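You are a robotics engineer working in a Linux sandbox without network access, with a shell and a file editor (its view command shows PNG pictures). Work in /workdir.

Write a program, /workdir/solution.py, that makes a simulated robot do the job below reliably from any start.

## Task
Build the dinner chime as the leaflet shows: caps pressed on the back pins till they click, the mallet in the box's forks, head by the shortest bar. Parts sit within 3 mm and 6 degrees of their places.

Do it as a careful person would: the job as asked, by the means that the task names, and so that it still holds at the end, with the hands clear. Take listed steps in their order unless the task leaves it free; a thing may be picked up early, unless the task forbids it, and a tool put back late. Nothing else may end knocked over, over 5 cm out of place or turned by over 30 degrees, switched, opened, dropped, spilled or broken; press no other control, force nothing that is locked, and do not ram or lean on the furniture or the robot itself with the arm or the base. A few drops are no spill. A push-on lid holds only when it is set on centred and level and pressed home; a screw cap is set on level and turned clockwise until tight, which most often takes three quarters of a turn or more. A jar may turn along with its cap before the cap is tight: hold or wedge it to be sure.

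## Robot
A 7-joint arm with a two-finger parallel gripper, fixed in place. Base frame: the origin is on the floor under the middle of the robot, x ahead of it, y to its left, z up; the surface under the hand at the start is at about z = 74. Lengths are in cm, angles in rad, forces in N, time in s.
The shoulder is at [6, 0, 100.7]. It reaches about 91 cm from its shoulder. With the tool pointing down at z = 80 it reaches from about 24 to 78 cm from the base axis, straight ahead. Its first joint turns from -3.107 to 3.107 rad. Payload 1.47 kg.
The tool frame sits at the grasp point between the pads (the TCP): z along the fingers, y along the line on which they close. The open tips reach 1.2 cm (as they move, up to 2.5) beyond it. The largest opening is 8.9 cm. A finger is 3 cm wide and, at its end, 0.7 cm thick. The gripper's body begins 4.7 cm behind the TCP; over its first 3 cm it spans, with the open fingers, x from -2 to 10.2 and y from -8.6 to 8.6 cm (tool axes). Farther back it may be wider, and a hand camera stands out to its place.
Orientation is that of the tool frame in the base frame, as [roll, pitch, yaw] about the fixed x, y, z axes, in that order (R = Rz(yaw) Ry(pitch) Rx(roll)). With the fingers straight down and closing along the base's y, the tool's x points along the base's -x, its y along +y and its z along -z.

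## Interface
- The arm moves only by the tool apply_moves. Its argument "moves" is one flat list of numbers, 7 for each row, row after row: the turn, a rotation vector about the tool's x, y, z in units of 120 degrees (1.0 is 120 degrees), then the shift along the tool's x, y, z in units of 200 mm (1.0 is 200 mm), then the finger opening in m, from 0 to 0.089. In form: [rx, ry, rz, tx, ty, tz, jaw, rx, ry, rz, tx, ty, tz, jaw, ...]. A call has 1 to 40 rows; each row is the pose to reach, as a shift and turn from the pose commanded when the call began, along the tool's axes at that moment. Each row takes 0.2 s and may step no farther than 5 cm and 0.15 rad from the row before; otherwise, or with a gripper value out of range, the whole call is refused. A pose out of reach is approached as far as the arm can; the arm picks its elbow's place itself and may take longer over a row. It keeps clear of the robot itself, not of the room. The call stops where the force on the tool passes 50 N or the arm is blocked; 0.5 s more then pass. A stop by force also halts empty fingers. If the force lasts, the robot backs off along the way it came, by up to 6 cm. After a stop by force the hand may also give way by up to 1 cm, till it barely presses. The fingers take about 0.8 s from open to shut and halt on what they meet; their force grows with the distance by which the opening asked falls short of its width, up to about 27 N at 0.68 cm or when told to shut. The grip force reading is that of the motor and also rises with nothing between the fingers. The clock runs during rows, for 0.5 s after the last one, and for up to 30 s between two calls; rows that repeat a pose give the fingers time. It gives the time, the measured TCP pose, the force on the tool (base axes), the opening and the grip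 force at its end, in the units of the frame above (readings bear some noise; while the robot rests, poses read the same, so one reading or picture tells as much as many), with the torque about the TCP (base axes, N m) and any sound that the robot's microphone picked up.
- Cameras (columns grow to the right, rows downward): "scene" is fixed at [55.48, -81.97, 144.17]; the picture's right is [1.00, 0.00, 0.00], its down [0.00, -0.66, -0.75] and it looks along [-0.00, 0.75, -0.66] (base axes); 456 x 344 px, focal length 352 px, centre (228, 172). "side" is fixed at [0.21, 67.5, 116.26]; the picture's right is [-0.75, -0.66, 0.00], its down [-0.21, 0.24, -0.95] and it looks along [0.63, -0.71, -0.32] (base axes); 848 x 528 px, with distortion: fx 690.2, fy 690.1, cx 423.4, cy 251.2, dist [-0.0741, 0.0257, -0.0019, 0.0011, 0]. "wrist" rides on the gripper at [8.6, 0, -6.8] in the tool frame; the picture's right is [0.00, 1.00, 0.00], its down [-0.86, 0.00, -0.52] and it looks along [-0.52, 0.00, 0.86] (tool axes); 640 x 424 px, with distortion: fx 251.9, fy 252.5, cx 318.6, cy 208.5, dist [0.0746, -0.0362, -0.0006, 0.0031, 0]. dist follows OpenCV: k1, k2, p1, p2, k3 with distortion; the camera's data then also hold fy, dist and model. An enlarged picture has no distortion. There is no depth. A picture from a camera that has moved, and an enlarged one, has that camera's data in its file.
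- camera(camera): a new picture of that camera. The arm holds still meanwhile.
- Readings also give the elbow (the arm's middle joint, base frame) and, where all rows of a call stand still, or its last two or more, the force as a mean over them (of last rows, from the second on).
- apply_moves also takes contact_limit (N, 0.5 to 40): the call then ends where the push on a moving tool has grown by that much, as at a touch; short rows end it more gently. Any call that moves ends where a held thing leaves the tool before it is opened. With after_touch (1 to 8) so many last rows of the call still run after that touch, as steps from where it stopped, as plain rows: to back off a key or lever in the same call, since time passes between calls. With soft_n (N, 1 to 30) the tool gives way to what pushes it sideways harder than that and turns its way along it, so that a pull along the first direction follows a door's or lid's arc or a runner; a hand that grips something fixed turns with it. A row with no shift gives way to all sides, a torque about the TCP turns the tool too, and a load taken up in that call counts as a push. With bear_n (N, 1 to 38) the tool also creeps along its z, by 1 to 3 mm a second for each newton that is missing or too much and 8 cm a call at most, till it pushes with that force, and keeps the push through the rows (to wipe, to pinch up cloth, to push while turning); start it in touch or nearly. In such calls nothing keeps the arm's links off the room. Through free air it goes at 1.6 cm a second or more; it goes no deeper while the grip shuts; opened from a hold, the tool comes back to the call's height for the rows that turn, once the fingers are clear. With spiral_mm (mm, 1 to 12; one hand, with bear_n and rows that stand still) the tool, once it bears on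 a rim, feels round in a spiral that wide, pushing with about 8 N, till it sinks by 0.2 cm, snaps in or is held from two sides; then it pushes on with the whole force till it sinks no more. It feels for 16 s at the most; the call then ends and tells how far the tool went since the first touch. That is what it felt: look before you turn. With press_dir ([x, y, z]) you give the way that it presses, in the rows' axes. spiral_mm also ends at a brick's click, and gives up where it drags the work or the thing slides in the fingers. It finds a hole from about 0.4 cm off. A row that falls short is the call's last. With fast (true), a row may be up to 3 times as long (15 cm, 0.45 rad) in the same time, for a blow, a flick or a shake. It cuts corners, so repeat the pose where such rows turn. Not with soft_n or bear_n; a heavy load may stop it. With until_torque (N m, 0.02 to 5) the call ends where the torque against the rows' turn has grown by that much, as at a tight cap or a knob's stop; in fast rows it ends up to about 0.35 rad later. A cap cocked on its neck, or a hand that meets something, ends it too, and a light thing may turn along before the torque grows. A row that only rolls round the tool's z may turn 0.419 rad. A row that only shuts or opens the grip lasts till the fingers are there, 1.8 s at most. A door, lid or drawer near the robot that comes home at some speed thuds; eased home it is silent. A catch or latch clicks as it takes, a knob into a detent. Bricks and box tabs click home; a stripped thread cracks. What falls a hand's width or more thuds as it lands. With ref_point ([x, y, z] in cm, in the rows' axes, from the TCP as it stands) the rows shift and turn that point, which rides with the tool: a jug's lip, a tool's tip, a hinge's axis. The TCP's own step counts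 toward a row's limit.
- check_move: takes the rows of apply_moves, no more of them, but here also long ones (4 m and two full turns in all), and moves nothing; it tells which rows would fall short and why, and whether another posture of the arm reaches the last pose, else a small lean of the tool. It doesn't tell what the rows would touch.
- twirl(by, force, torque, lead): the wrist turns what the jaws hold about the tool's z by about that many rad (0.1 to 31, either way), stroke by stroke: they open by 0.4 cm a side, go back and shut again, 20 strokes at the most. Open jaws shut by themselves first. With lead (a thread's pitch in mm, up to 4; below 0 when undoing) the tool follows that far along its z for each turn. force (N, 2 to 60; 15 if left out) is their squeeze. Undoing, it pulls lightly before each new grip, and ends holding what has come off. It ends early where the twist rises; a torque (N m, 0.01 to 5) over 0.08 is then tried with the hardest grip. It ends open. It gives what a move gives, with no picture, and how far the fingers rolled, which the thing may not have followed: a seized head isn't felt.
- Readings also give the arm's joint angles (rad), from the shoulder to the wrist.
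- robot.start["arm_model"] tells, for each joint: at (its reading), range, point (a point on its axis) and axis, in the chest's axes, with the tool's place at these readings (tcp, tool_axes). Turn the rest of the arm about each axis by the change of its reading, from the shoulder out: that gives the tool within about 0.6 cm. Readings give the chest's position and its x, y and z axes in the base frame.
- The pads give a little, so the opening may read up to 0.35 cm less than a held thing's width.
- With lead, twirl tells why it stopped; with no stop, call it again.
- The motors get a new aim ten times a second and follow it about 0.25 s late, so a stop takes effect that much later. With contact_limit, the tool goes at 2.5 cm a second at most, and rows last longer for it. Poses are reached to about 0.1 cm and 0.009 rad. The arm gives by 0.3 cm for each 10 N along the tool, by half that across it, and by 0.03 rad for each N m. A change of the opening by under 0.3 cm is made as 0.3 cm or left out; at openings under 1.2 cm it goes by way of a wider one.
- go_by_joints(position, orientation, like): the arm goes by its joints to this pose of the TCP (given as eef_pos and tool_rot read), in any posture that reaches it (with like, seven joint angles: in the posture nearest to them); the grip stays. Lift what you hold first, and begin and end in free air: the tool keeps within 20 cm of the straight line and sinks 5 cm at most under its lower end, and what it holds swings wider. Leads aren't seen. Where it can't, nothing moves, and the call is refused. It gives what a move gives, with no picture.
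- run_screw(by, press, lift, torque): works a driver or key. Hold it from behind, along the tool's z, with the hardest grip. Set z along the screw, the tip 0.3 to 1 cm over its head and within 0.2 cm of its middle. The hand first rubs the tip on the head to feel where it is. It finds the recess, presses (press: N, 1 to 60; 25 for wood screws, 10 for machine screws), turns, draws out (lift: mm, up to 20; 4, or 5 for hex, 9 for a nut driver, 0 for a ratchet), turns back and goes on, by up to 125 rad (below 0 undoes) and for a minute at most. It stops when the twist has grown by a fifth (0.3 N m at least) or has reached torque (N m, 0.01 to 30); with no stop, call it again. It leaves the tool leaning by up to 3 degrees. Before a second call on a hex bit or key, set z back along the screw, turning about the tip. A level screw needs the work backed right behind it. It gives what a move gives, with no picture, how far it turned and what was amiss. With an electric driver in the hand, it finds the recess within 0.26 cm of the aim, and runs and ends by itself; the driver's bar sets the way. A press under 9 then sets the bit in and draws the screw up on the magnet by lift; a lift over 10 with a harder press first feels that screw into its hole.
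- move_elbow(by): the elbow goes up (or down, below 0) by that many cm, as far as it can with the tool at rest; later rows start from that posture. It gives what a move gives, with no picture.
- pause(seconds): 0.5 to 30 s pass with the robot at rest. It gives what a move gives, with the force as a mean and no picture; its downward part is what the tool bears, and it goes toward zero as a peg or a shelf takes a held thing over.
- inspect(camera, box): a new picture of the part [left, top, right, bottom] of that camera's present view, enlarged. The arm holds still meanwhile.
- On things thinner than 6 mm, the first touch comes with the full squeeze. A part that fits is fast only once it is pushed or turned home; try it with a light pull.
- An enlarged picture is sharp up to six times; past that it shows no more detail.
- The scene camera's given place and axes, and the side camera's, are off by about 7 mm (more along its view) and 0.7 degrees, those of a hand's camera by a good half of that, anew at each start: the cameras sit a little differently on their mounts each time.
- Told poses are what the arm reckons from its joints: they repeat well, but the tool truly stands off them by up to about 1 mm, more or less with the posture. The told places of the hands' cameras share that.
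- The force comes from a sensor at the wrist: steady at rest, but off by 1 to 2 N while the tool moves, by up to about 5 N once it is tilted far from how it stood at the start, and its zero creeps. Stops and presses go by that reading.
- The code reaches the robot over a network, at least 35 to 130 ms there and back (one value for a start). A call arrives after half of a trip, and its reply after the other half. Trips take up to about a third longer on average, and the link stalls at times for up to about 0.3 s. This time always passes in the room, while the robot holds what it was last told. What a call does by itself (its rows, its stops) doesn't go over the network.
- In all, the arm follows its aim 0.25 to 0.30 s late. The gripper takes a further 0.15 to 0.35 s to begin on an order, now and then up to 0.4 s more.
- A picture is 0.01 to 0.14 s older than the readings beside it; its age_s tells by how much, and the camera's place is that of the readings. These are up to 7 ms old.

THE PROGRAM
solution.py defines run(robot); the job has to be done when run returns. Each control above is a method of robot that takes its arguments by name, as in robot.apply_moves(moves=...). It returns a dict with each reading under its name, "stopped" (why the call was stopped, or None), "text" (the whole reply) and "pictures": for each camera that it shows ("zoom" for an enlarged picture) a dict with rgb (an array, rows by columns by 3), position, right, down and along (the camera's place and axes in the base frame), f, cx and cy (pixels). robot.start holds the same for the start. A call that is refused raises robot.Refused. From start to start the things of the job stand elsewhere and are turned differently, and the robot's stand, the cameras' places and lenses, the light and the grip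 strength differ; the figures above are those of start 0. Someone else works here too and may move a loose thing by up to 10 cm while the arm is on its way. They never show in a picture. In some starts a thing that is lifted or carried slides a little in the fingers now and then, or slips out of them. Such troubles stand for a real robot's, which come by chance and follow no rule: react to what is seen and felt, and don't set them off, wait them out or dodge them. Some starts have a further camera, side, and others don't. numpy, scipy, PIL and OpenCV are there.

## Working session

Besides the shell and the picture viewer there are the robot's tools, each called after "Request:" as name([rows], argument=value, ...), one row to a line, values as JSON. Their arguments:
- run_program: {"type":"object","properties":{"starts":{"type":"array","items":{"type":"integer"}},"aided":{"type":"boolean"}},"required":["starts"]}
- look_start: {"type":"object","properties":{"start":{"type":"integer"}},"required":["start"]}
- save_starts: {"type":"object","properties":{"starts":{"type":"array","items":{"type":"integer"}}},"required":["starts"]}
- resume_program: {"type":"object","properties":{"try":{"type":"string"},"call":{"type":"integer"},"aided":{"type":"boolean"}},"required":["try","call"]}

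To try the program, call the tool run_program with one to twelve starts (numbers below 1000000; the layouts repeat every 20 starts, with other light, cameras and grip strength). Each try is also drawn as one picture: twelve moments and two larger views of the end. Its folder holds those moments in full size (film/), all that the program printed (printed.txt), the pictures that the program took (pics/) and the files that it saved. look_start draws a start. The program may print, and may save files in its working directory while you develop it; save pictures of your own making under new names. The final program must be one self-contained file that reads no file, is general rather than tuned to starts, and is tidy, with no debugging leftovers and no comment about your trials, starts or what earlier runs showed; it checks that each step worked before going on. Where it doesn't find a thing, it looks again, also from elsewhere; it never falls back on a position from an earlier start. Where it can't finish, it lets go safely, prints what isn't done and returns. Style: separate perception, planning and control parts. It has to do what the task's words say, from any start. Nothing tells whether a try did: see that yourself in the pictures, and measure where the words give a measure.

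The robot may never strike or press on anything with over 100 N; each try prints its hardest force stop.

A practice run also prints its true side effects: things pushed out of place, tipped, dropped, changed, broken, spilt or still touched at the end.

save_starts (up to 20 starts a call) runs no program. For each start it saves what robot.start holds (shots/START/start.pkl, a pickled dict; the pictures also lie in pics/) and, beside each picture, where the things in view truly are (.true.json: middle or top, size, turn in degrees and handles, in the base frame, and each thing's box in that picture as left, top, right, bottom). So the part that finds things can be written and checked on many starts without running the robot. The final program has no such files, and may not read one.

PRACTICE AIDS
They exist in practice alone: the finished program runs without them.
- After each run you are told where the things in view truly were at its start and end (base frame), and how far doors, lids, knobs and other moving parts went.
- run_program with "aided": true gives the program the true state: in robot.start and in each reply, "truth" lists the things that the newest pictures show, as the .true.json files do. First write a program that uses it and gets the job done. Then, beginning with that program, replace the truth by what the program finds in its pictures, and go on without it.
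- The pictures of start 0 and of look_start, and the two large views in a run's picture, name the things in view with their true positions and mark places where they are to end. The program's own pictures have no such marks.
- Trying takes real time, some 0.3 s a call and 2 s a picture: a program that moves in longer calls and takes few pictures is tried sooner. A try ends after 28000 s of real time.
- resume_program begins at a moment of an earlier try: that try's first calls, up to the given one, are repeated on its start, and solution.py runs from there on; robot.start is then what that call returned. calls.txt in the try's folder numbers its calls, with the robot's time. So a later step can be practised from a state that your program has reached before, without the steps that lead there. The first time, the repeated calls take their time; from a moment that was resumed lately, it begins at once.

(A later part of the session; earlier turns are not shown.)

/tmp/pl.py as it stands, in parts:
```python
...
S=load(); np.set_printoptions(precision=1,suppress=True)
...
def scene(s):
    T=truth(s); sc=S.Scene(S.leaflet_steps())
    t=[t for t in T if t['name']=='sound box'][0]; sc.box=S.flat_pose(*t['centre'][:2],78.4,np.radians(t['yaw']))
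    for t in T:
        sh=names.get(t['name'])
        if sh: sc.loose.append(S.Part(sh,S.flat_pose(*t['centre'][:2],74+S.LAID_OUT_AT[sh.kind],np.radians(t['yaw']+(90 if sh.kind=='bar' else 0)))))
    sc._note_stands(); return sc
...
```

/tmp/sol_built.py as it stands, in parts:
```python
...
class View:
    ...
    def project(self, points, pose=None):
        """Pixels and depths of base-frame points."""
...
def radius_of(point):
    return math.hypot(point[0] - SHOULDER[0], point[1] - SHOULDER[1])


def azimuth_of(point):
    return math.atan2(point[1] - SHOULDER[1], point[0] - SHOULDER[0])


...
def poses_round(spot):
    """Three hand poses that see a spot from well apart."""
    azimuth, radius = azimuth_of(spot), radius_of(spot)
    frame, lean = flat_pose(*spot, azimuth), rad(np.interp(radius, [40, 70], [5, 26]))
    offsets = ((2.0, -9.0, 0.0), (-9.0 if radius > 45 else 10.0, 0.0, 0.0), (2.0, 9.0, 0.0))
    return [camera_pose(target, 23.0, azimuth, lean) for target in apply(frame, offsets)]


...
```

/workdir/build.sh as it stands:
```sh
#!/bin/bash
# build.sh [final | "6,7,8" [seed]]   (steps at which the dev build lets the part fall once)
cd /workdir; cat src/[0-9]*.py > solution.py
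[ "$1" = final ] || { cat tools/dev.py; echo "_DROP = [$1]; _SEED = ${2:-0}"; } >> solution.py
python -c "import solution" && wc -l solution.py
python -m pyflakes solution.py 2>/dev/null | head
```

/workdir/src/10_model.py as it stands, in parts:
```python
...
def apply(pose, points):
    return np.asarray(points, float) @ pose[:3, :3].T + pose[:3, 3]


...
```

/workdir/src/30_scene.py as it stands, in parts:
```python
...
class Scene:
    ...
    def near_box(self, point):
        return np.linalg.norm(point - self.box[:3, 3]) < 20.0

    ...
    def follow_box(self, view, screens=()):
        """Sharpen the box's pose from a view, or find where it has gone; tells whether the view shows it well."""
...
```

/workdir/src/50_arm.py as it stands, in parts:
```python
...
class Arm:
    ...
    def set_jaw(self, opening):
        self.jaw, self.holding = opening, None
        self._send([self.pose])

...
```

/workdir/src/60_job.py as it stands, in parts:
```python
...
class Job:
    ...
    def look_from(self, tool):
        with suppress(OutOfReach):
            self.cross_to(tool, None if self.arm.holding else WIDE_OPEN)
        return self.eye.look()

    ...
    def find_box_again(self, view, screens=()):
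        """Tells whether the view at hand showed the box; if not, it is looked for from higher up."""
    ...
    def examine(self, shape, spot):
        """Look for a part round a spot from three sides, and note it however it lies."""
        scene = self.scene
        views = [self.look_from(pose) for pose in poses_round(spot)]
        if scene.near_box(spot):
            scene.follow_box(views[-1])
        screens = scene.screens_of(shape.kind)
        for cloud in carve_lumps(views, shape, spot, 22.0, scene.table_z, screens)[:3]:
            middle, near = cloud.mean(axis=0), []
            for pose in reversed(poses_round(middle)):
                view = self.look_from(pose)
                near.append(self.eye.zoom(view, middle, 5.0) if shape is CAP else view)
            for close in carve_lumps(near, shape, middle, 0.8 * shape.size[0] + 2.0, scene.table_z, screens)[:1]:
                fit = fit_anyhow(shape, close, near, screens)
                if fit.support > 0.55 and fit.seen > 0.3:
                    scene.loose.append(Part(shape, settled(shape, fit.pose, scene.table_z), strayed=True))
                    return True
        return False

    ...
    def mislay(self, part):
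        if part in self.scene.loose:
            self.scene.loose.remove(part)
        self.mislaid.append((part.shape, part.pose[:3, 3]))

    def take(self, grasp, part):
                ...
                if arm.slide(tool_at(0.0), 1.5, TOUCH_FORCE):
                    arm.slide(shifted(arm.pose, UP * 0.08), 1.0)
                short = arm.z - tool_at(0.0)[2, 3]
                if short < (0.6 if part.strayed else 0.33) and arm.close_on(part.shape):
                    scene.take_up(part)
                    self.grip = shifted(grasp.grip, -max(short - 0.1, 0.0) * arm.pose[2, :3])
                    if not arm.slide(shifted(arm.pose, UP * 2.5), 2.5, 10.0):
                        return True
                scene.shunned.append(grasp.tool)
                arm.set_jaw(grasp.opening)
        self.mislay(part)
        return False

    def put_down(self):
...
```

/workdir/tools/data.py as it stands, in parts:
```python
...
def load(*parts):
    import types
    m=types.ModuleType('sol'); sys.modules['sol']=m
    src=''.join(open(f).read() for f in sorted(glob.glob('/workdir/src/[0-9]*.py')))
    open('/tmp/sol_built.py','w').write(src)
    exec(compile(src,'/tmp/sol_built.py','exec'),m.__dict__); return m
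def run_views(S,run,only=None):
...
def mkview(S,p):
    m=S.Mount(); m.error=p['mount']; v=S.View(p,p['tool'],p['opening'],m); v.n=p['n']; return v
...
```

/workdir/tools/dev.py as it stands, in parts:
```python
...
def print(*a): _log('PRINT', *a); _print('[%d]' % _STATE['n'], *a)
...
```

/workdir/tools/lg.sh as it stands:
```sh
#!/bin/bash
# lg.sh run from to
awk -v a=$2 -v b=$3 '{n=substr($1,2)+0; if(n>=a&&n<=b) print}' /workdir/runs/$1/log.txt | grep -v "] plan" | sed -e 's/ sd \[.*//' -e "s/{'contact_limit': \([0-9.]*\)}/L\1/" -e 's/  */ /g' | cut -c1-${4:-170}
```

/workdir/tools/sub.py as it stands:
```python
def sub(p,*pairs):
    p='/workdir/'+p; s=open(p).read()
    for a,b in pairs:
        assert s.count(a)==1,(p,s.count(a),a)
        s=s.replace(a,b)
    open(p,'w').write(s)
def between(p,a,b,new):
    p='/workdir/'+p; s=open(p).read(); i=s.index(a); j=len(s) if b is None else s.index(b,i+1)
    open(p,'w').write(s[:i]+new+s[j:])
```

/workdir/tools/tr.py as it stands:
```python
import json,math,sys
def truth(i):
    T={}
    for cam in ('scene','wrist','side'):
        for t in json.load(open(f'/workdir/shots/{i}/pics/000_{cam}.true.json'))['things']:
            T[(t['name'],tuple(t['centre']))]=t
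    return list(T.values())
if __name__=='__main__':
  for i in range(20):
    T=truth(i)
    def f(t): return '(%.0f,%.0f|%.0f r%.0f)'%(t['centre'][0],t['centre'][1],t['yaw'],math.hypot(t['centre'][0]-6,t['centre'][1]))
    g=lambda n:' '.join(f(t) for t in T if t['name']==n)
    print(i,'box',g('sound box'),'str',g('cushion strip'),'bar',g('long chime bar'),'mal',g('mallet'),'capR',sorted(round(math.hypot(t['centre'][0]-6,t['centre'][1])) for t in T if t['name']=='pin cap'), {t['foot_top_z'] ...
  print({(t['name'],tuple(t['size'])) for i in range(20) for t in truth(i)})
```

```bash
cd /workdir && python tools/story.py 018_start45 160 330 | cut -c1-200; echo; tools/lg.sh 018_start45 258 284 200 | grep -v "apply" | tail -12; echo ----; python tools/story.py 018_start46 140 400 | cut -c1-200; echo ---; python tools/story.py 018_start43 215 537 | cut -c1-200
```

```text
161 PRINT cap of the longest bar: a cap slipped out of the fingers 
161 ===== cap of the longest bar table_z 74.07 ex 
176 fit(58.92 -18.74 79.34 t86 s0.67) T[58.8 -18.6 79.2] t87 y1.0 P(c15.4 l55 t112) take176 T! ex 
201 fit(58.95 -18.75 79.33 t87 s0.70) T[58.8 -18.6 79.2] t87 y1.0 P(c19.3 l-0 t-38) take201 T! put_down211 
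213 PRINT cap of the longest bar: a cap slipped out of the fingers 
213 ===== cap of the longest bar table_z 74.07 ex 
228 fit(48.75 -27.80 79.39 t90 s0.70) T[48.7 -27.7 79.2] t90 y-124.0 P(c2.8 l-7 t-1) take228 put_down237 T! ex 
258 fit(42.96 -24.41 74.86 t88 s0.75) T[42.8 -24.3 74.8] t90 y175.0 P(c2.9 l-7 t-60) take258 put_down267 T! ex 
287 fit(41.25 -26.92 74.95 t180 s0.96) T[41.2 -26.8 74.8] t180 y-132.0 P(c10.4 l65 t55) take287 put_down296 T! ex 
319 fit(43.14 -29.31 74.92 t88 s0.79) T[43.1 -29.2 74.8] t90 y129.0 P(c2.9 l-7 t75) take319 T! ex

[258 415s] lumps [(array([ 43.01, -24.42, 75.29]), 92)]
[258 415s] anyhow (42.96 -24.41 74.86|6.2 87.8 -88.6) tilt 88 sup 0.75 seen 1.00 err 0.61
[258 415s] TRUE pin cap [42.8, -24.3, 74.8] tilt 90 yaw 175.0
[258 415s] -- take
[260 422s] update 260 c2(59.4 -31.4 q0.80) n 5
[261 422s] follow cap (42.94 -24.39 74.87|-0.0 0.0 0.3) <-0.02 0.02 -0.00|-0.0 0.0 0.3> sup 0.69 seen 1.00 err 0.44
[263 426s] update 263 n 5
[263 426s] follow cap (42.94 -24.33 74.86|-0.0 0.0 0.4) <-0.00 0.07 -0.00|-0.0 0.0 0.4> sup 1.00 seen 1.00 err 0.36
[267 432s] -- put_down
[272 446s] -- examine cap [ 43.25 -29.17 75.03]
[278 455s] lumps [(array([ 41.32, -26.93, 75.25]), 58)]
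----

141 PRINT cap of the longest bar: a cap slipped out of the fingers 
141 ===== cap of the longest bar table_z 73.96 ex 
156 fit(79.34 -2.93 74.76 t85 s0.76) T[79.2 -2.9 74.8] t87 y-178.0 P(c9.3 l12 t12) take156 T! ex 
181 fit(79.34 -2.93 74.79 t85 s0.73) T[79.2 -2.9 74.8] t87 y-178.0 P(c10.7 l35 t12) take181 T! ex 
206 fit(79.32 -2.92 74.79 t85 s0.76) T[79.2 -2.9 74.8] t87 y-178.0 P(c12.1 l24 t-63) take206 T! ex 
231 fit(79.35 -2.92 74.78 t85 s0.76) T[79.2 -2.9 74.8] t87 y-178.0 P(c12.6 l24 t-3) take231 T! ex 
256 fit(79.34 -2.93 74.79 t85 s0.75) T[79.2 -2.9 74.8] t87 y-178.0 P(c12.6 l24 t27) take256 T! ex 
281 fit(79.34 -2.94 74.82 t84 s0.75) T[79.2 -2.9 74.8] t87 y-178.0 P(c12.8 l-14 t117) take281 T! ex 
306 fit(79.33 -2.93 74.79 t84 s0.75) T[79.2 -2.9 74.8] t87 y-178.0 P(c13.3 l12 t12) take306 T! put_down316 T! ex 
337 fit(55.48 -30.98 74.84 t85 s0.76) T[55.4 -31.0 74.8] t87 y139.0 P(c3.0 l-7 t-90) take337 put_down346 T! 
352 PRINT cap of the longest bar: the part could not be taken 
352 ===== cap of the longest bar table_z 73.96 ex 
367 fit(43.18 -29.27 74.89 t0 s0.97) T[43.0 -29.2 74.8] t0 y124.0 P(c0.0 l8 t8) take367 check376 seat379 T! bear press_home388 T! 
391 ===== cap of the long bar table_z 73.96 P(c0.5 l30 t4) P(c0.0 l15 t-5) P(c0.0 l15 t-6) take391 seat400
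---

215 FORCED DROP 6 
217 PRINT cap of the long bar: a cap slipped out of the fingers 
217 ===== cap of the long bar table_z 73.94 ex 
232 fit(67.67 -9.91 80.85 t84 s0.72) T[67.8 -10.0 80.8] t87 y-79.0 P(c6.1 l-7 t19) take232 T! ex 
257 fit(67.66 -9.93 80.82 t84 s0.73) T[67.8 -10.0 80.8] t87 y-79.0 P(c9.1 l-0 t-71) take257 put_down266 T! ex 
287 fit(64.11 -30.90 74.83 t85 s0.74) T[64.2 -30.9 74.8] t87 y-26.0 P(c2.9 l-7 t89) take287 put_down296 T! ex 
317 fit(63.77 -30.89 74.91 t1 s0.94) T[63.9 -30.9 74.8] t0 y-32.0 P(c0.0 l15 t13) take317 check326 seat331 T! press_home339 snap 
343 ===== cap of the short bar table_z 73.94 P(c0.0 l15 t71) P(c0.0 l15 t72) take343 seat353 
354 FORCED DROP 3 
356 PRINT cap of the short bar: a cap slipped out of the fingers 
356 ===== cap of the short bar table_z 73.94 ex 
371 fit(62.26 -15.85 79.27 t0 s0.98) T[62.4 -15.9 79.2] t0 y-157.0 P(c2.2 l15 t-89) take371 T! check381 seat386 T! press_home394 snap 
398 ===== cap of the shortest bar table_z 73.94 P(c0.0 l15 t71) take398 seat408 
410 FORCED DROP 6 
412 PRINT cap of the shortest bar: a cap slipped out of the fingers 
412 ===== cap of the shortest bar table_z 73.94 ex 
427 fit(69.17 7.19 79.25 t92 s0.76) T[69.3 7.1 79.2] t90 y101.0 P(c8.0 l-0 t3) take427 put_down436 T! ex 
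458 fit(51.66 -31.93 74.80 t86 s0.75) T[51.7 -31.9 74.8] t87 y-49.0 P(c2.9 l-7 t75) take458 put_down467 T! ex 
489 fit(47.43 -31.87 74.93 t0 s0.92) T[47.5 -31.9 74.8] t0 y167.0 P(c0.0 l15 t8) take489 check498 seat503 T! press_home511 snap 
515 ===== mallet table_z 73.94 P(c0.2 l8 t33) take515 seat524 T! true_up_mallet533 confirm533 check535 
537 PRINT The dinner chime is built.
```

```bash
cd /workdir && tools/lg.sh 018_start45 319 352 210 | grep -v "update\|lumps" | awk 'NR<=14 || /plan|take|TRUE|follow|TOUCH/' | head -40; echo; python tools/story.py 018_start45 330 420 | cut -c1-200; echo; tools/lg.sh 018_start46 156 166 210 | grep -v "update\|lumps"
```

```text
[319 516s] anyhow (43.14 -29.31 74.92|2.2 88.0 40.7) tilt 88 sup 0.79 seen 1.00 err 0.62
[319 516s] TRUE pin cap [43.1, -29.2, 74.8] tilt 90 yaw 129.0
[319 516s] -- take
[320 523s] apply 14 [43.97, -28.54, 87.04] F [-0.2, -0.1, 0.0] o 4.87 g 0.1 J -0.2 2.1 -0.1 0.9 -1.2 e129 
[322 523s] follow cap (43.18 -29.28 74.87|0.0 -0.0 0.2) <0.04 0.03 -0.00|0.0 -0.0 0.2> sup 0.72 seen 1.00 err 0.32
[323 527s] apply 17 L6.0 [44.04, -28.67, 79.81] F [0.2, -1.8, -0.6] o 2.92 g 0.9 J -0.2 2.2 -0.1 0.7 -1.2 e127 stopped in row 17: TOUCH
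[323 527s] -- examine cap [ 43.18 -29.28 74.87]
[324 529s] apply 4 [44.03, -28.65, 87.13] F [-0.4, -0.2, -0.2] o 2.88 g 0.0 J -0.2 2.1 -0.1 0.9 -1.2 e129 
[325 532s] apply 14 [36.32, -35.27, 89.26] F [-0.1, -0.2, 0.1] o 8.88 g 0.1 J -0.4 2.3 0.0 0.6 -0.2 e130 
[327 534s] apply 6 [33.21, -21.53, 89.26] F [-0.1, 0.1, 0.2] o 8.88 g 0.0 J -0.2 2.7 -0.2 0.7 0.1 e129 
[329 536s] apply 6 [47.47, -21.18, 89.28] F [-0.2, -0.1, 0.2] o 8.88 g 0.0 J -0.1 2.4 -0.1 0.6 0.3 e130 
[331 538s] apply 3 [47.4, -21.28, 89.58] F [-0.1, 0.1, 0.1] o 8.88 g 0.1 J -0.1 2.3 -0.1 0.6 0.2 e130 
[334 540s] apply 6 [33.18, -21.47, 89.41] F [0.1, -0.1, 0.2] o 8.88 g 0.0 J -0.2 2.7 -0.2 0.7 0.1 e129 
[337 542s] apply 6 [36.22, -35.49, 89.49] F [0.0, 0.2, 0.0] o 8.88 g 0.1 J -0.4 2.3 0.0 0.7 -0.2 e130 
[339 542s] TRUE pin cap [43.1, -29.2, 74.8] tilt 90 yaw 129.0
[339 542s] -- take
[342 549s] follow cap (43.18 -29.28 74.87|0.0 -0.0 0.3) <0.02 0.03 -0.00|0.0 -0.0 0.3> sup 0.71 seen 1.00 err 0.32
[344 554s] follow cap (43.19 -29.29 74.87|0.0 -0.0 0.1) <0.01 -0.00 -0.00|0.0 -0.0 0.1> sup 0.60 seen 1.00 err 0.39


339 fit(43.16 -29.31 74.90 t88 s0.78) T[43.1 -29.2 74.8] t90 y129.0 P(c2.9 l-7 t75) take339 ex 
360 fit(43.17 -29.30 74.90 t88 s0.74) T[43.1 -29.2 74.8] t90 y129.0 P(c2.9 l-7 t75) take360 ex 
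381 fit(43.16 -29.30 74.93 t88 s0.76) T[43.1 -29.2 74.8] t90 y129.0 P(c2.9 l-7 t75) take381 ex 
402 fit(43.15 -29.32 74.90 t88 s0.75) T[43.1 -29.2 74.8] t90 y129.0 P(c2.9 l-7 t75) take402 
407 PRINT cap of the longest bar: the part could not be taken 
407 ===== cap of the longest bar table_z 74.07 ex

[156 264s] anyhow (79.34 -2.93 74.76|-5.8 84.5 -85.9) tilt 85 sup 0.76 seen 1.00 err 0.57
[156 264s] TRUE pin cap [79.2, -2.9, 74.8] tilt 87 yaw -178.0
[156 264s] -- take
[157 270s] apply 5 [79.4, -2.88, 87.07] F [-0.1, -0.1, 0.0] o 4.88 g 0.0 J 0.0 1.0 0.0 1.0 -0.2 e115 
[159 270s] follow cap (79.29 -2.88 74.76|-0.0 -0.0 -0.3) <-0.06 0.05 -0.00|-0.0 -0.0 -0.3> sup 0.78 seen 1.00 err 0.52
[160 275s] apply 17 L6.0 [79.36, -2.83, 79.68] F [-0.3, 0.1, 0.2] o 2.88 g 0.1 J 0.0 1.1 0.0 0.9 -0.2 e112 
[161 275s] follow cap (79.26 -2.90 74.76|-0.0 -0.0 -2.7) <-0.03 -0.02 0.00|-0.0 -0.0 -2.7> sup 0.94 seen 1.00 err 0.45
[162 276s] apply 2 L6.0 [79.35, -2.88, 79.15] F [-0.4, -0.1, 0.1] o 2.88 g 0.1 J 0.0 1.1 0.0 0.8 -0.2 e112 
[163 277s] apply 8 L4.0 [79.43, -2.87, 79.17] F [-0.1, -0.4, -0.4] o 2.88 g 0.1 J 0.0 1.1 0.0 0.8 -0.2 e112 stopped in row 3: TOUCH
[164 278s] apply 1 [79.42, -2.84, 79.28] F [0.1, -0.2, 0.1] o 2.88 g 0.0 J 0.0 1.1 0.0 0.8 -0.2 e112 
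[165 279s] apply 1 [79.41, -2.84, 79.25] F [0.1, -0.3, -0.2] o 2.88 g 0.1 J 0.0 1.1 0.0 0.8 -0.2 e112 
[165 279s] -- examine cap [79.26 -2.9 74.76]
[166 281s] apply 4 [79.38, -2.89, 86.96] F [-0.3, 0.3, -0.3] o 2.88 g 0.0 J 0.0 1.0 0.0 1.0 -0.2 e115 
```

```bash
cd /workdir && cat > /tmp/lf.py <<'E'
exec(open('/tmp/pl.py').read().split("if __name__")[0])
for s in range(20):
    T=truth(s); b=[t for t in T if t['name']=='sound box'][0]; L=[t for t in T if 'leaflet' in t['name']]
    far=max((t for t in T if t['name'] in names),key=lambda t:S.radius_of(t['centre']))
    print(s,'box az %.0f r %.0f'%(np.degrees(S.azimuth_of(b['centre'])),S.radius_of(b['centre'])),[('az %.0f r %.1f z %.1f yaw-az %.0f'%(np.degrees(S.azimuth_of(t['centre'])),S.radius_of(t['centre']),t['centre'][2],t['yaw']-np.degrees(S.azimuth_of(t['centre']))),t['size']) for t in L],'far %.0f'%S.radius_of(far['centre']))
E
python /tmp/lf.py; python - <<'E'
import cv2,glob
a=cv2.imread(sorted(glob.glob('/workdir/runs/018_start45/pics/344*'))[-1]) if glob.glob('/workdir/runs/018_start45/pics/344*') else None
print(glob.glob('/workdir/runs/018_start45/pics/34[0-9]*png'), sorted(glob.glob('/workdir/runs/018_start46/film/*'))[-3:])
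E
```

```text
0 box az -4 r 58 [] far 81
1 box az -5 r 60 [] far 79
2 box az -41 r 61 [] far 80
3 box az -6 r 59 [] far 71
4 box az -45 r 66 [] far 85
5 box az -9 r 62 [] far 79
6 box az -9 r 56 [] far 80
7 box az 6 r 61 [] far 73
8 box az -44 r 65 [] far 76
9 box az 3 r 58 [] far 82
10 box az -4 r 59 [] far 77
11 box az -7 r 54 [] far 80
12 box az -11 r 57 [] far 85
13 box az -5 r 62 [] far 86
14 box az -44 r 67 [] far 80
15 box az -12 r 56 [] far 81
16 box az -6 r 53 [] far 76
17 box az -4 r 60 [] far 79
18 box az -5 r 55 [] far 81
19 box az -44 r 62 [] far 79
['/workdir/runs/018_start45/pics/349_wrist.png'] ['/workdir/runs/018_start46/film/09_707s.png', '/workdir/runs/018_start46/film/10_828s.png', '/workdir/runs/018_start46/film/11_954s.png']
```

```bash
cd /workdir && ls runs/018_start45/pics | sed -n '1,4p;$p'; ls runs/018_start45/pics | wc -l; cat tools/data.py | head -40; python - <<'E'
import pickle,glob,numpy as np,sys
sys.path.insert(0,'/workdir'); import solution as S
seen={}
for f in sorted(glob.glob('/workdir/runs/*/views.pkl')):
    s=int(f.split('start')[1].split('/')[0])
    if s%20 in seen and len(seen[s%20])>=2: continue
    try: V=pickle.load(open(f,'rb'))
    except Exception: continue
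    for v in V[:8]:
        L=[t for t in (v.get('truth') or []) if t['name']=='leaflet']; B=[t for t in (v.get('truth') or []) if t['name']=='sound box']
        if L and B:
            t=L[0]; seen.setdefault(s%20,{})[s]='az %.0f (box %.0f) r %.1f z %.1f rel %.0f %s'%(np.degrees(S.azimuth_of(t['centre'])),np.degrees(S.azimuth_of(B[0]['centre'])),S.radius_of(t['centre']),t['centre'][2],t['yaw']-np.degrees(S.azimuth_of(t['centre'])),t['size']); break
for k in sorted(seen): print(k,list(seen[k].values())[0])
E
```

```text
000_scene.json
000_scene.png
000_side.json
000_side.png
999_wrist.png
1110
import pickle,glob,re,numpy as np,sys
sys.path.insert(0,'/workdir/tools')
from tr import truth
def sets(pat='runs/00[67]*/log.pkl'):
    for f in sorted(glob.glob('/workdir/'+pat)):
        s=int(re.search(r'start(\d+)',f).group(1))
        yield s,pickle.load(open(f,'rb')),truth(s%20)
def load(*parts):
    import types
    m=types.ModuleType('sol'); sys.modules['sol']=m
    src=''.join(open(f).read() for f in sorted(glob.glob('/workdir/src/[0-9]*.py')))
    open('/tmp/sol_built.py','w').write(src)
    exec(compile(src,'/tmp/sol_built.py','exec'),m.__dict__); return m
def run_views(S,run,only=None):
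    import cv2
    F=[f for f in sorted(glob.glob(f'/workdir/runs/{run}/pics/*.png'),key=lambda f:int(f.split('/')[-1].split('_')[0])) if not f.split('/')[-1].startswith('000')]
    P=pickle.load(open(f'/workdir/runs/{run}/views.pkl','rb')); F=F[len(F)-len(P):]; assert len(F)==len(P),(len(F),len(P))
    out=[]
    for p,f in zip(P,F):
        p['zoom']='zoom' in f; p['file']=f
        if only is None or only(p): p['rgb']=cv2.imread(f)[:,:,::-1]; out.append(p)
    return out
def mkview(S,p):
    m=S.Mount(); m.error=p['mount']; v=S.View(p,p['tool'],p['opening'],m); v.n=p['n']; return v
def shape_of(S,size):
    return min([S.STRIP,S.CAP,S.MALLET]+S.BARS,key=lambda s:abs(s.size[0]-size[0])+abs(s.size[1]-size[1]))
0 az -12 (box -4) r 90.5 z 87.3 rel -71 [42.0, 19.3, 26.5]
1 az -3 (box -5) r 87.2 z 87.3 rel -80 [42.0, 19.3, 26.5]
2 az -46 (box -41) r 91.5 z 87.3 rel -80 [42.0, 19.3, 26.5]
3 az -3 (box -7) r 89.5 z 87.3 rel -93 [42.0, 19.3, 26.5]
4 az -47 (box -45) r 92.3 z 87.3 rel -83 [42.0, 19.3, 26.5]
5 az -2 (box -9) r 87.2 z 87.3 rel -87 [42.0, 19.3, 26.5]
6 az -1 (box -9) r 83.7 z 87.3 rel -89 [42.0, 19.3, 26.5]
7 az 13 (box 6) r 91.3 z 87.3 rel -108 [42.0, 19.3, 26.5]
8 az -43 (box -44) r 93.5 z 87.3 rel -90 [42.0, 19.3, 26.5]
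9 az 7 (box 3) r 85.3 z 87.3 rel -102 [42.0, 19.3, 26.5]
10 az -10 (box -4) r 88.0 z 87.3 rel -83 [42.0, 19.3, 26.5]
11 az -3 (box -7) r 83.6 z 87.3 rel -89 [42.0, 19.3, 26.5]
12 az 0 (box -11) r 88.4 z 87.3 rel -92 [42.0, 19.3, 26.5]
13 az -0 (box -5) r 87.1 z 87.3 rel -91 [42.0, 19.3, 26.5]
14 az -45 (box -44) r 95.0 z 87.3 rel -96 [42.0, 19.3, 26.5]
15 az 1 (box -12) r 85.8 z 87.3 rel -87 [42.0, 19.3, 26.5]
```

View /workdir/runs/018_start46/film/11_954s.png

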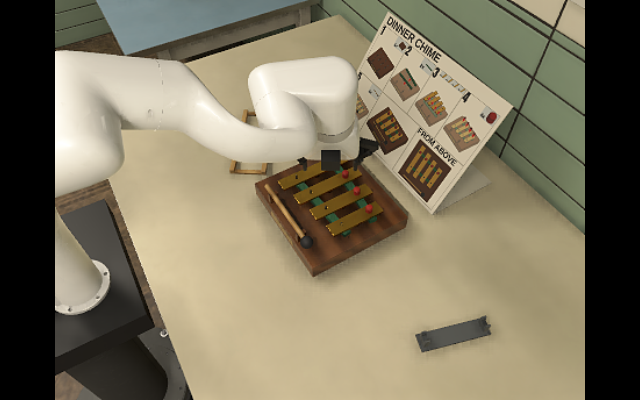

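```bash
cd /workdir && cat > /tmp/v.py <<'E'
import sys; sys.path.insert(0,'/workdir/tools')
from data import *
import cv2
S=load(); run=sys.argv[1]; ns=[int(a) for a in sys.argv[2:]]
P=run_views(S,run,lambda p:p['n'] in ns); ims=[]
for p in P:
    v=mkview(S,p); im=np.ascontiguousarray(p['rgb'][:,:,::-1]); 
    for size,pose in p['loose']:
        u=v.project(pose[None,:3,3])[0][0]; cv2.circle(im,tuple(int(x) for x in u),2,(255,255,0),-1)
    c=v.project(S.apply(p['box'],[[-13.5,-12.5,0],[13.5,-12.5,0],[13.5,12.5,0],[-13.5,12.5,0]]))[0]
    for u in c: cv2.circle(im,tuple(int(x) for x in u),3,(0,255,255),-1)
    ims.append(im); print(p['n'],p['box'][:3,3])
cv2.imwrite('/workdir/viz/a.png',np.hstack(ims))
E
python /tmp/v.py 018_start45 341 344
```

```text
341 [67.12869551 -9.46072289 78.53549793]
344 [67.12869551 -9.46072289 78.53549793]
```

View /workdir/viz/a.png

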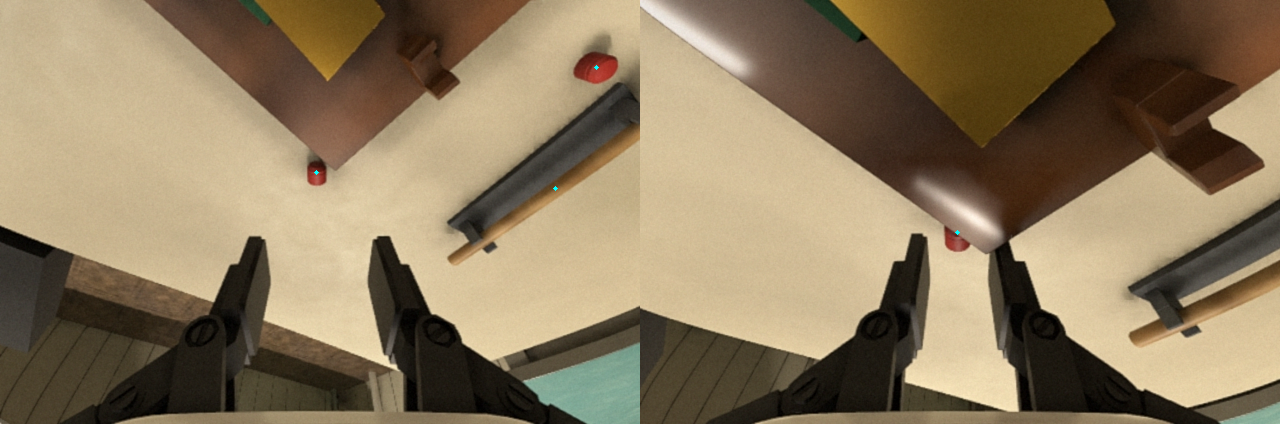

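```bash
cd /workdir && cat > /tmp/e3.py <<'E'
from sub import *
sub('src/60_job.py',
("""        views = [self.look_from(pose) for pose in poses_round(spot)]
        if scene.near_box(spot):
            scene.follow_box(views[-1])
""","""        views = [self.look_from(pose) for pose in poses_round(spot)]
        self.find_box_again(views[-1])
"""),
("""                scene.shunned.append(grasp.tool)
                arm.set_jaw(grasp.opening)
        self.mislay(part)
""","""                arm.set_jaw(grasp.opening)
        scene.shunned.append(grasp.tool)
        self.mislay(part)
"""))
E
PYTHONPATH=tools python /tmp/e3.py && ./build.sh "0,1,2,3,4,5,10" 2
```

```text
1978 solution.py
```

Request:
run_program(starts=[100,102,107,113], aided=true)

```text
start 100: the program ran to its end; ended at 331 s after 201 calls; force stops 0; side effects: none; picture: runs/019_start100/film.png
truly, at the start (base frame, cm): sound box middle [64.3, -3.7, 77.5], turned -90.0 degrees; cushion strip middle [58.9, -26.3, 74.5], turned -1.0 degrees; cushion strip middle [57.3, -30.5, 74.5], turned 2.0 degrees; longest chime bar middle [62.1, 25.1, 75.7], turned -120.0 degrees; long chime bar middle [67.8, 34.8, 75.7], turned -120.0 degrees; short chime bar middle [59.3, 20.3, 75.7], turned -120.0 degrees; shortest chime bar middle [64.9, 29.9, 75.7], turned -120.0 degrees; mallet middle [50.5, -45.8, 76.5], turned 1.0 degrees; pin cap middle [45.4, -39.8, 74.8], turned -58.0 degrees; pin cap middle [52.0, -36.1, 74.8], turned -107.0 degrees; pin cap middle [56.2, -36.5, 74.8], turned -64.0 degrees; pin cap middle [73.5, -44.1, 74.8], turned 99.0 degrees; bar rest middle [63.5, 27.5, 74.7], turned -120.0 degrees
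truly, at the end (base frame, cm): sound box middle [63.5, -2.9, 77.5], turned -95.0 degrees; cushion strip middle [59.6, -6.9, 79.3], turned 32.0 degrees; cushion strip middle [69.4, -3.5, 78.9], turned 79.0 degrees; longest chime bar middle [62.1, 25.1, 75.7], turned -120.0 degrees; long chime bar middle [67.8, 34.8, 75.7], turned -120.0 degrees; short chime bar middle [59.3, 20.3, 75.7], turned -120.0 degrees; shortest chime bar middle [64.9, 29.9, 75.7], turned -120.0 degrees; mallet middle [50.5, -45.8, 76.5], turned 1.0 degrees; pin cap middle [45.4, -39.8, 74.8], turned -58.0 degrees; pin cap middle [52.0, -36.1, 74.8], turned -107.0 degrees; pin cap middle [56.2, -36.5, 74.8], turned -64.0 degrees; pin cap middle [73.5, -44.1, 74.8], turned 99.0 degrees; leaflet middle [94.4, -19.2, 87.3], turned -83.0 degrees; mallet holder middle [50.2, -45.9, 75.6], turned 1.0 degrees; bar rest middle [63.5, 27.5, 74.7], turned -120.0 degrees
[30] back cushion strip: a strip slipped out of the fingers
[71] front cushion strip: a strip slipped out of the fingers
[201] Not done (a strip lies out of reach): front cushion strip, longest bar, long bar, short bar, shortest bar, cap of the longest bar, cap of the long bar, cap of the short bar, cap of the shortest bar, mallet
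t 331 calls 201 done 1

start 102: the program ran to its end; ended at 884 s after 557 calls; force stops 0; side effects: none; picture: runs/019_start102/film.png
truly, at the start (base frame, cm): sound box middle [52.3, -40.4, 77.5], turned -144.0 degrees; cushion strip middle [41.8, -71.9, 74.5], turned -135.0 degrees; cushion strip middle [33.3, -57.7, 74.5], turned -47.0 degrees; longest chime bar middle [71.2, -20.4, 75.7], turned -141.0 degrees; long chime bar middle [79.9, -13.3, 75.7], turned -141.0 degrees; short chime bar middle [66.9, -23.9, 75.7], turned -141.0 degrees; shortest chime bar middle [75.5, -16.8, 75.7], turned -141.0 degrees; mallet middle [27.6, -67.0, 76.5], turned -55.0 degrees; pin cap middle [24.1, -33.1, 74.8], turned -16.0 degrees; pin cap middle [28.7, -37.0, 74.8], turned -161.0 degrees; pin cap middle [34.5, -65.6, 74.8], turned 96.0 degrees; pin cap middle [42.1, -57.5, 74.8], turned 74.0 degrees; bar rest middle [73.4, -18.6, 74.7], turned -141.0 degrees
truly, at the end (base frame, cm): sound box middle [52.0, -40.2, 77.5], turned -144.0 degrees; cushion strip middle [50.2, -37.9, 78.9], turned 42.0 degrees; cushion strip middle [55.4, -45.0, 78.9], turned 30.0 degrees; longest chime bar middle [59.6, -36.5, 79.7], turned -144.0 degrees; long chime bar middle [77.2, -18.4, 76.3], turned -151.0 degrees; short chime bar middle [67.3, -23.5, 75.7], turned -134.0 degrees; shortest chime bar middle [75.7, -16.7, 75.7], turned -144.0 degrees; mallet middle [27.6, -67.0, 76.5], turned -55.0 degrees; pin cap middle [24.1, -33.1, 74.8], turned -16.0 degrees; pin cap middle [28.7, -37.0, 74.8], turned -161.0 degrees; pin cap middle [34.5, -65.6, 74.8], turned 96.0 degrees; pin cap middle [42.1, -57.5, 74.8], turned 74.0 degrees; mallet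 holder middle [27.5, -66.7, 75.6], turned -55.0 degrees
[29] back cushion strip: a strip slipped out of the fingers
[90] front cushion strip: a strip slipped out of the fingers
[134] front cushion strip: it did not go on
[139] front cushion strip: a strip slipped out of the fingers
[203] longest bar: a bar slipped out of the fingers
[263] long bar: a bar slipped out of the fingers
[288] long bar: a bar slipped out of the fingers
[557] Not done (no bar was found): long bar, short bar, shortest bar, cap of the longest bar, cap of the long bar, cap of the short bar, cap of the shortest bar, mallet
t 884 calls 557 done 3

start 107: the program ran to its end; ended at 201 s after 113 calls; force stops 0; side effects: none; picture: runs/019_start107/film.png
truly, at the start (base frame, cm): sound box middle [66.5, 6.6, 77.5], turned -176.0 degrees; cushion strip middle [43.9, 5.0, 74.5], turned 78.0 degrees; cushion strip middle [61.9, -10.3, 74.5], turned 1.0 degrees; longest chime bar middle [57.9, 36.5, 75.7], turned -109.0 degrees; long chime bar middle [61.6, 47.1, 75.7], turned -109.0 degrees; short chime bar middle [56.1, 31.2, 75.7], turned -109.0 degrees; shortest chime bar middle [59.7, 41.8, 75.7], turned -109.0 degrees; mallet middle [52.9, -27.7, 76.5], turned 21.0 degrees; pin cap middle [55.3, -14.6, 74.8], turned -124.0 degrees; pin cap middle [70.2, -17.4, 74.8], turned -85.0 degrees; pin cap middle [75.8, -13.6, 74.8], turned -72.0 degrees; pin cap middle [65.8, -23.2, 74.8], turned 24.0 degrees; mallet holder middle [52.6, -27.8, 75.6], turned 21.0 degrees
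truly, at the end (base frame, cm): sound box middle [66.2, 4.9, 77.5], turned -180.0 degrees; cushion strip middle [66.3, -1.9, 79.3], turned -6.0 degrees; cushion strip middle [66.2, -1.0, 80.6], turned -5.0 degrees; longest chime bar middle [57.9, 36.5, 75.7], turned -109.0 degrees; long chime bar middle [61.6, 47.1, 75.7], turned -109.0 degrees; short chime bar middle [56.1, 31.2, 75.7], turned -109.0 degrees; shortest chime bar middle [59.7, 41.8, 75.7], turned -109.0 degrees; mallet middle [52.9, -27.7, 76.5], turned 21.0 degrees; pin cap middle [55.3, -14.6, 74.8], turned -124.0 degrees; pin cap middle [70.2, -17.4, 74.8], turned -85.0 degrees; pin cap middle [75.8, -13.6, 74.8], turned -72.0 degrees; pin cap middle [65.8, -23.2, 74.8], turned 24.0 degrees; leaflet middle [95.0, 20.2, 87.3], turned -95.0 degrees; mallet holder middle [52.6, -27.8, 75.6], turned 21.0 degrees; bar rest middle [58.8, 39.1, 74.7], turned -109.0 degrees
[30] back cushion strip: a strip slipped out of the fingers
[77] back cushion strip: a strip slipped out of the fingers
[109] back cushion strip: it did not go on
[109] Not done (there is no place to put the part down): back cushion strip, front cushion strip, longest bar, long bar, short bar, shortest bar, cap of the longest bar, cap of the long bar, cap of the short bar, cap of the shortest bar, mallet
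t 201 calls 113 done 0

start 113: the program ran to its end; ended at 196 s after 127 calls; force stops 0; side effects: none; picture: runs/019_start113/film.png
truly, at the start (base frame, cm): sound box middle [68.0, -5.7, 77.5], turned -84.0 degrees; cushion strip middle [57.7, -26.6, 74.5], turned -6.0 degrees; cushion strip middle [59.0, -31.9, 74.5], turned 178.0 degrees; longest chime bar middle [61.2, 22.1, 75.7], turned -83.0 degrees; long chime bar middle [59.9, 33.3, 75.7], turned -83.0 degrees; short chime bar middle [61.8, 16.6, 75.7], turned -83.0 degrees; shortest chime bar middle [60.5, 27.7, 75.7], turned -83.0 degrees; mallet middle [59.8, -42.5, 76.5], turned -2.0 degrees; pin cap middle [42.5, -36.3, 74.8], turned -80.0 degrees; pin cap middle [53.5, -37.3, 74.8], turned -51.0 degrees; pin cap middle [77.7, -32.8, 74.8], turned -114.0 degrees; pin cap middle [85.6, -32.0, 74.8], turned 58.0 degrees; mallet holder middle [59.5, -42.5, 75.6], turned -2.0 degrees
truly, at the end (base frame, cm): sound box middle [68.0, -5.7, 77.5], turned -84.0 degrees; cushion strip middle [65.1, -6.0, 78.9], turned 102.0 degrees; cushion strip middle [73.9, -5.1, 78.9], turned -90.0 degrees; longest chime bar middle [66.5, 11.1, 74.3], turned -84.0 degrees; long chime bar middle [59.9, 33.3, 75.7], turned -83.0 degrees; short chime bar middle [61.8, 16.6, 75.7], turned -83.0 degrees; shortest chime bar middle [60.5, 27.7, 75.7], turned -83.0 degrees; mallet middle [59.8, -42.5, 76.5], turned -2.0 degrees; pin cap middle [42.5, -36.3, 74.8], turned -80.0 degrees; pin cap middle [53.5, -37.3, 74.8], turned -51.0 degrees; pin cap middle [77.7, -32.8, 74.8], turned -114.0 degrees; pin cap middle [85.6, -32.0, 74.8], turned 58.0 degrees; bar rest middle [60.8, 24.9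, 74.7], turned -83.0 degrees; leaflet middle [93.1, -0.6, 87.3], turned -91.0 degrees
[29] back cushion strip: a strip slipped out of the fingers
[73] front cushion strip: a strip slipped out of the fingers
[114] longest bar: a bar slipped out of the fingers
[126] Not done (a bar lies out of reach): longest bar, long bar, short bar, shortest bar, cap of the longest bar, cap of the long bar, cap of the short bar, cap of the shortest bar, mallet
t 196 calls 127 done 2
```

```bash
cd /workdir && for r in 100 107 113; do echo "### $r"; python tools/story.py 019_start$r 20 600 | cut -c1-230 | grep -v "^[0-9]* ===== .* ex $"; done; python - <<'E'
import cv2,glob,numpy as np
ims=[cv2.imread(sorted(glob.glob(f'/workdir/runs/019_start{s}/film/*'))[-1])[:,55:585] for s in (100,102,107,113)]
cv2.imwrite('/workdir/viz/a.png',np.vstack([np.hstack(ims[:2]),np.hstack(ims[2:])]))
E
```

```text
### 100
seat27 
28 FORCED DROP 5 
30 PRINT back cushion strip: a strip slipped out of the fingers 
42 fit(63.83 -21.54 77.50 t16 s0.99) T[63.8 -21.6 77.5] t19 y31.0 P(c0.1 l10 t51) take42 seat50 T! confirm59 
60 ===== front cushion strip table_z 73.98 P(c0.1 l-0 t24) take60 seat68 
69 FORCED DROP 12 
71 PRINT front cushion strip: a strip slipped out of the fingers 
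83 fit(62.70 -8.70 79.80 t99 s0.92) T[62.7 -8.8 79.3] t90 y70.0 rake83 ex 
101 fit(60.37 -9.61 79.40 t90 s0.83) T[61.5 -8.4 79.3] t90 y47.0 rake101 ex 
119 fit(57.38 -8.77 79.44 t90 s0.75) T[59.9 -7.1 79.3] t90 y33.0 rake119 ex 
137 fit(55.44 -9.51 79.43 t90 s0.65) T[59.6 -6.9 79.3] t90 y32.0 P(c6.7 l-0 t-133) take137 OOR! OOR! J ex OOR! J 
164 fit(54.30 -10.21 79.42 t90 s0.58) T[59.6 -6.9 79.3] t90 y32.0 P(c7.7 l2 t-156) take164 ex OOR! J 
187 fit(53.17 -10.90 79.43 t90 s0.53) T[59.6 -6.9 79.3] t90 y32.0 ex 
201 fit(59.68 -6.89 79.41 t90 s0.98) T[59.6 -6.9 79.3] t90 y32.0 rake201 
201 PRINT Not done (a strip lies out of reach): front cushion strip, longe
### 107
seat27 
28 FORCED DROP 9 
30 PRINT back cushion strip: a strip slipped out of the fingers 
42 fit(61.82 2.61 79.18 t168 s0.93) T[61.9 2.5 78.9] t0 y8.0 P(c1.2 l8 t6) take42 seat50 T! bear SPIRAL T! bear SPIRAL empty 
77 PRINT back cushion strip: a strip slipped out of the fingers 
91 fit(63.45 -1.48 79.46 t89 s0.80) T[66.4 -1.9 79.3] t90 y-5.0 P(c5.1 l-0 t11) take91 seat99 T! bear SPIRAL 
109 PRINT back cushion strip: it did not go on put_down109 
109 PRINT Not done (there is no place to put the part down): back cushion  put_down109 T!
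### 113
seat26 
27 FORCED DROP 4 
29 PRINT back cushion strip: a strip slipped out of the fingers 
41 fit(65.55 -24.11 76.89 t23 s0.99) T[65.6 -24.1 76.9] t18 y-152.0 P(c0.4 l17 t46) take41 seat49 T! bear confirm59 
60 ===== front cushion strip table_z 73.92 P(c0.1 l-0 t21) take60 seat69 
71 FORCED DROP 6 
73 PRINT front cushion strip: a strip slipped out of the fingers 
85 fit(63.67 -11.65 78.96 t0 s0.99) T[63.7 -11.6 78.9] t0 y76.0 P(c1.3 l15 t-87) take85 seat93 T! confirm102 
103 ===== longest bar table_z 73.92 P(c0.1 l-0 t-16) take103 seat111 
112 FORCED DROP 3 
114 PRINT longest bar: a bar slipped out of the fingers 
126 fit(66.58 11.12 74.40 t12 s0.90) T[66.5 11.1 74.3] t0 y-84.0 rake126 
126 PRINT Not done (a bar lies out of reach): longest bar, long bar, short
```

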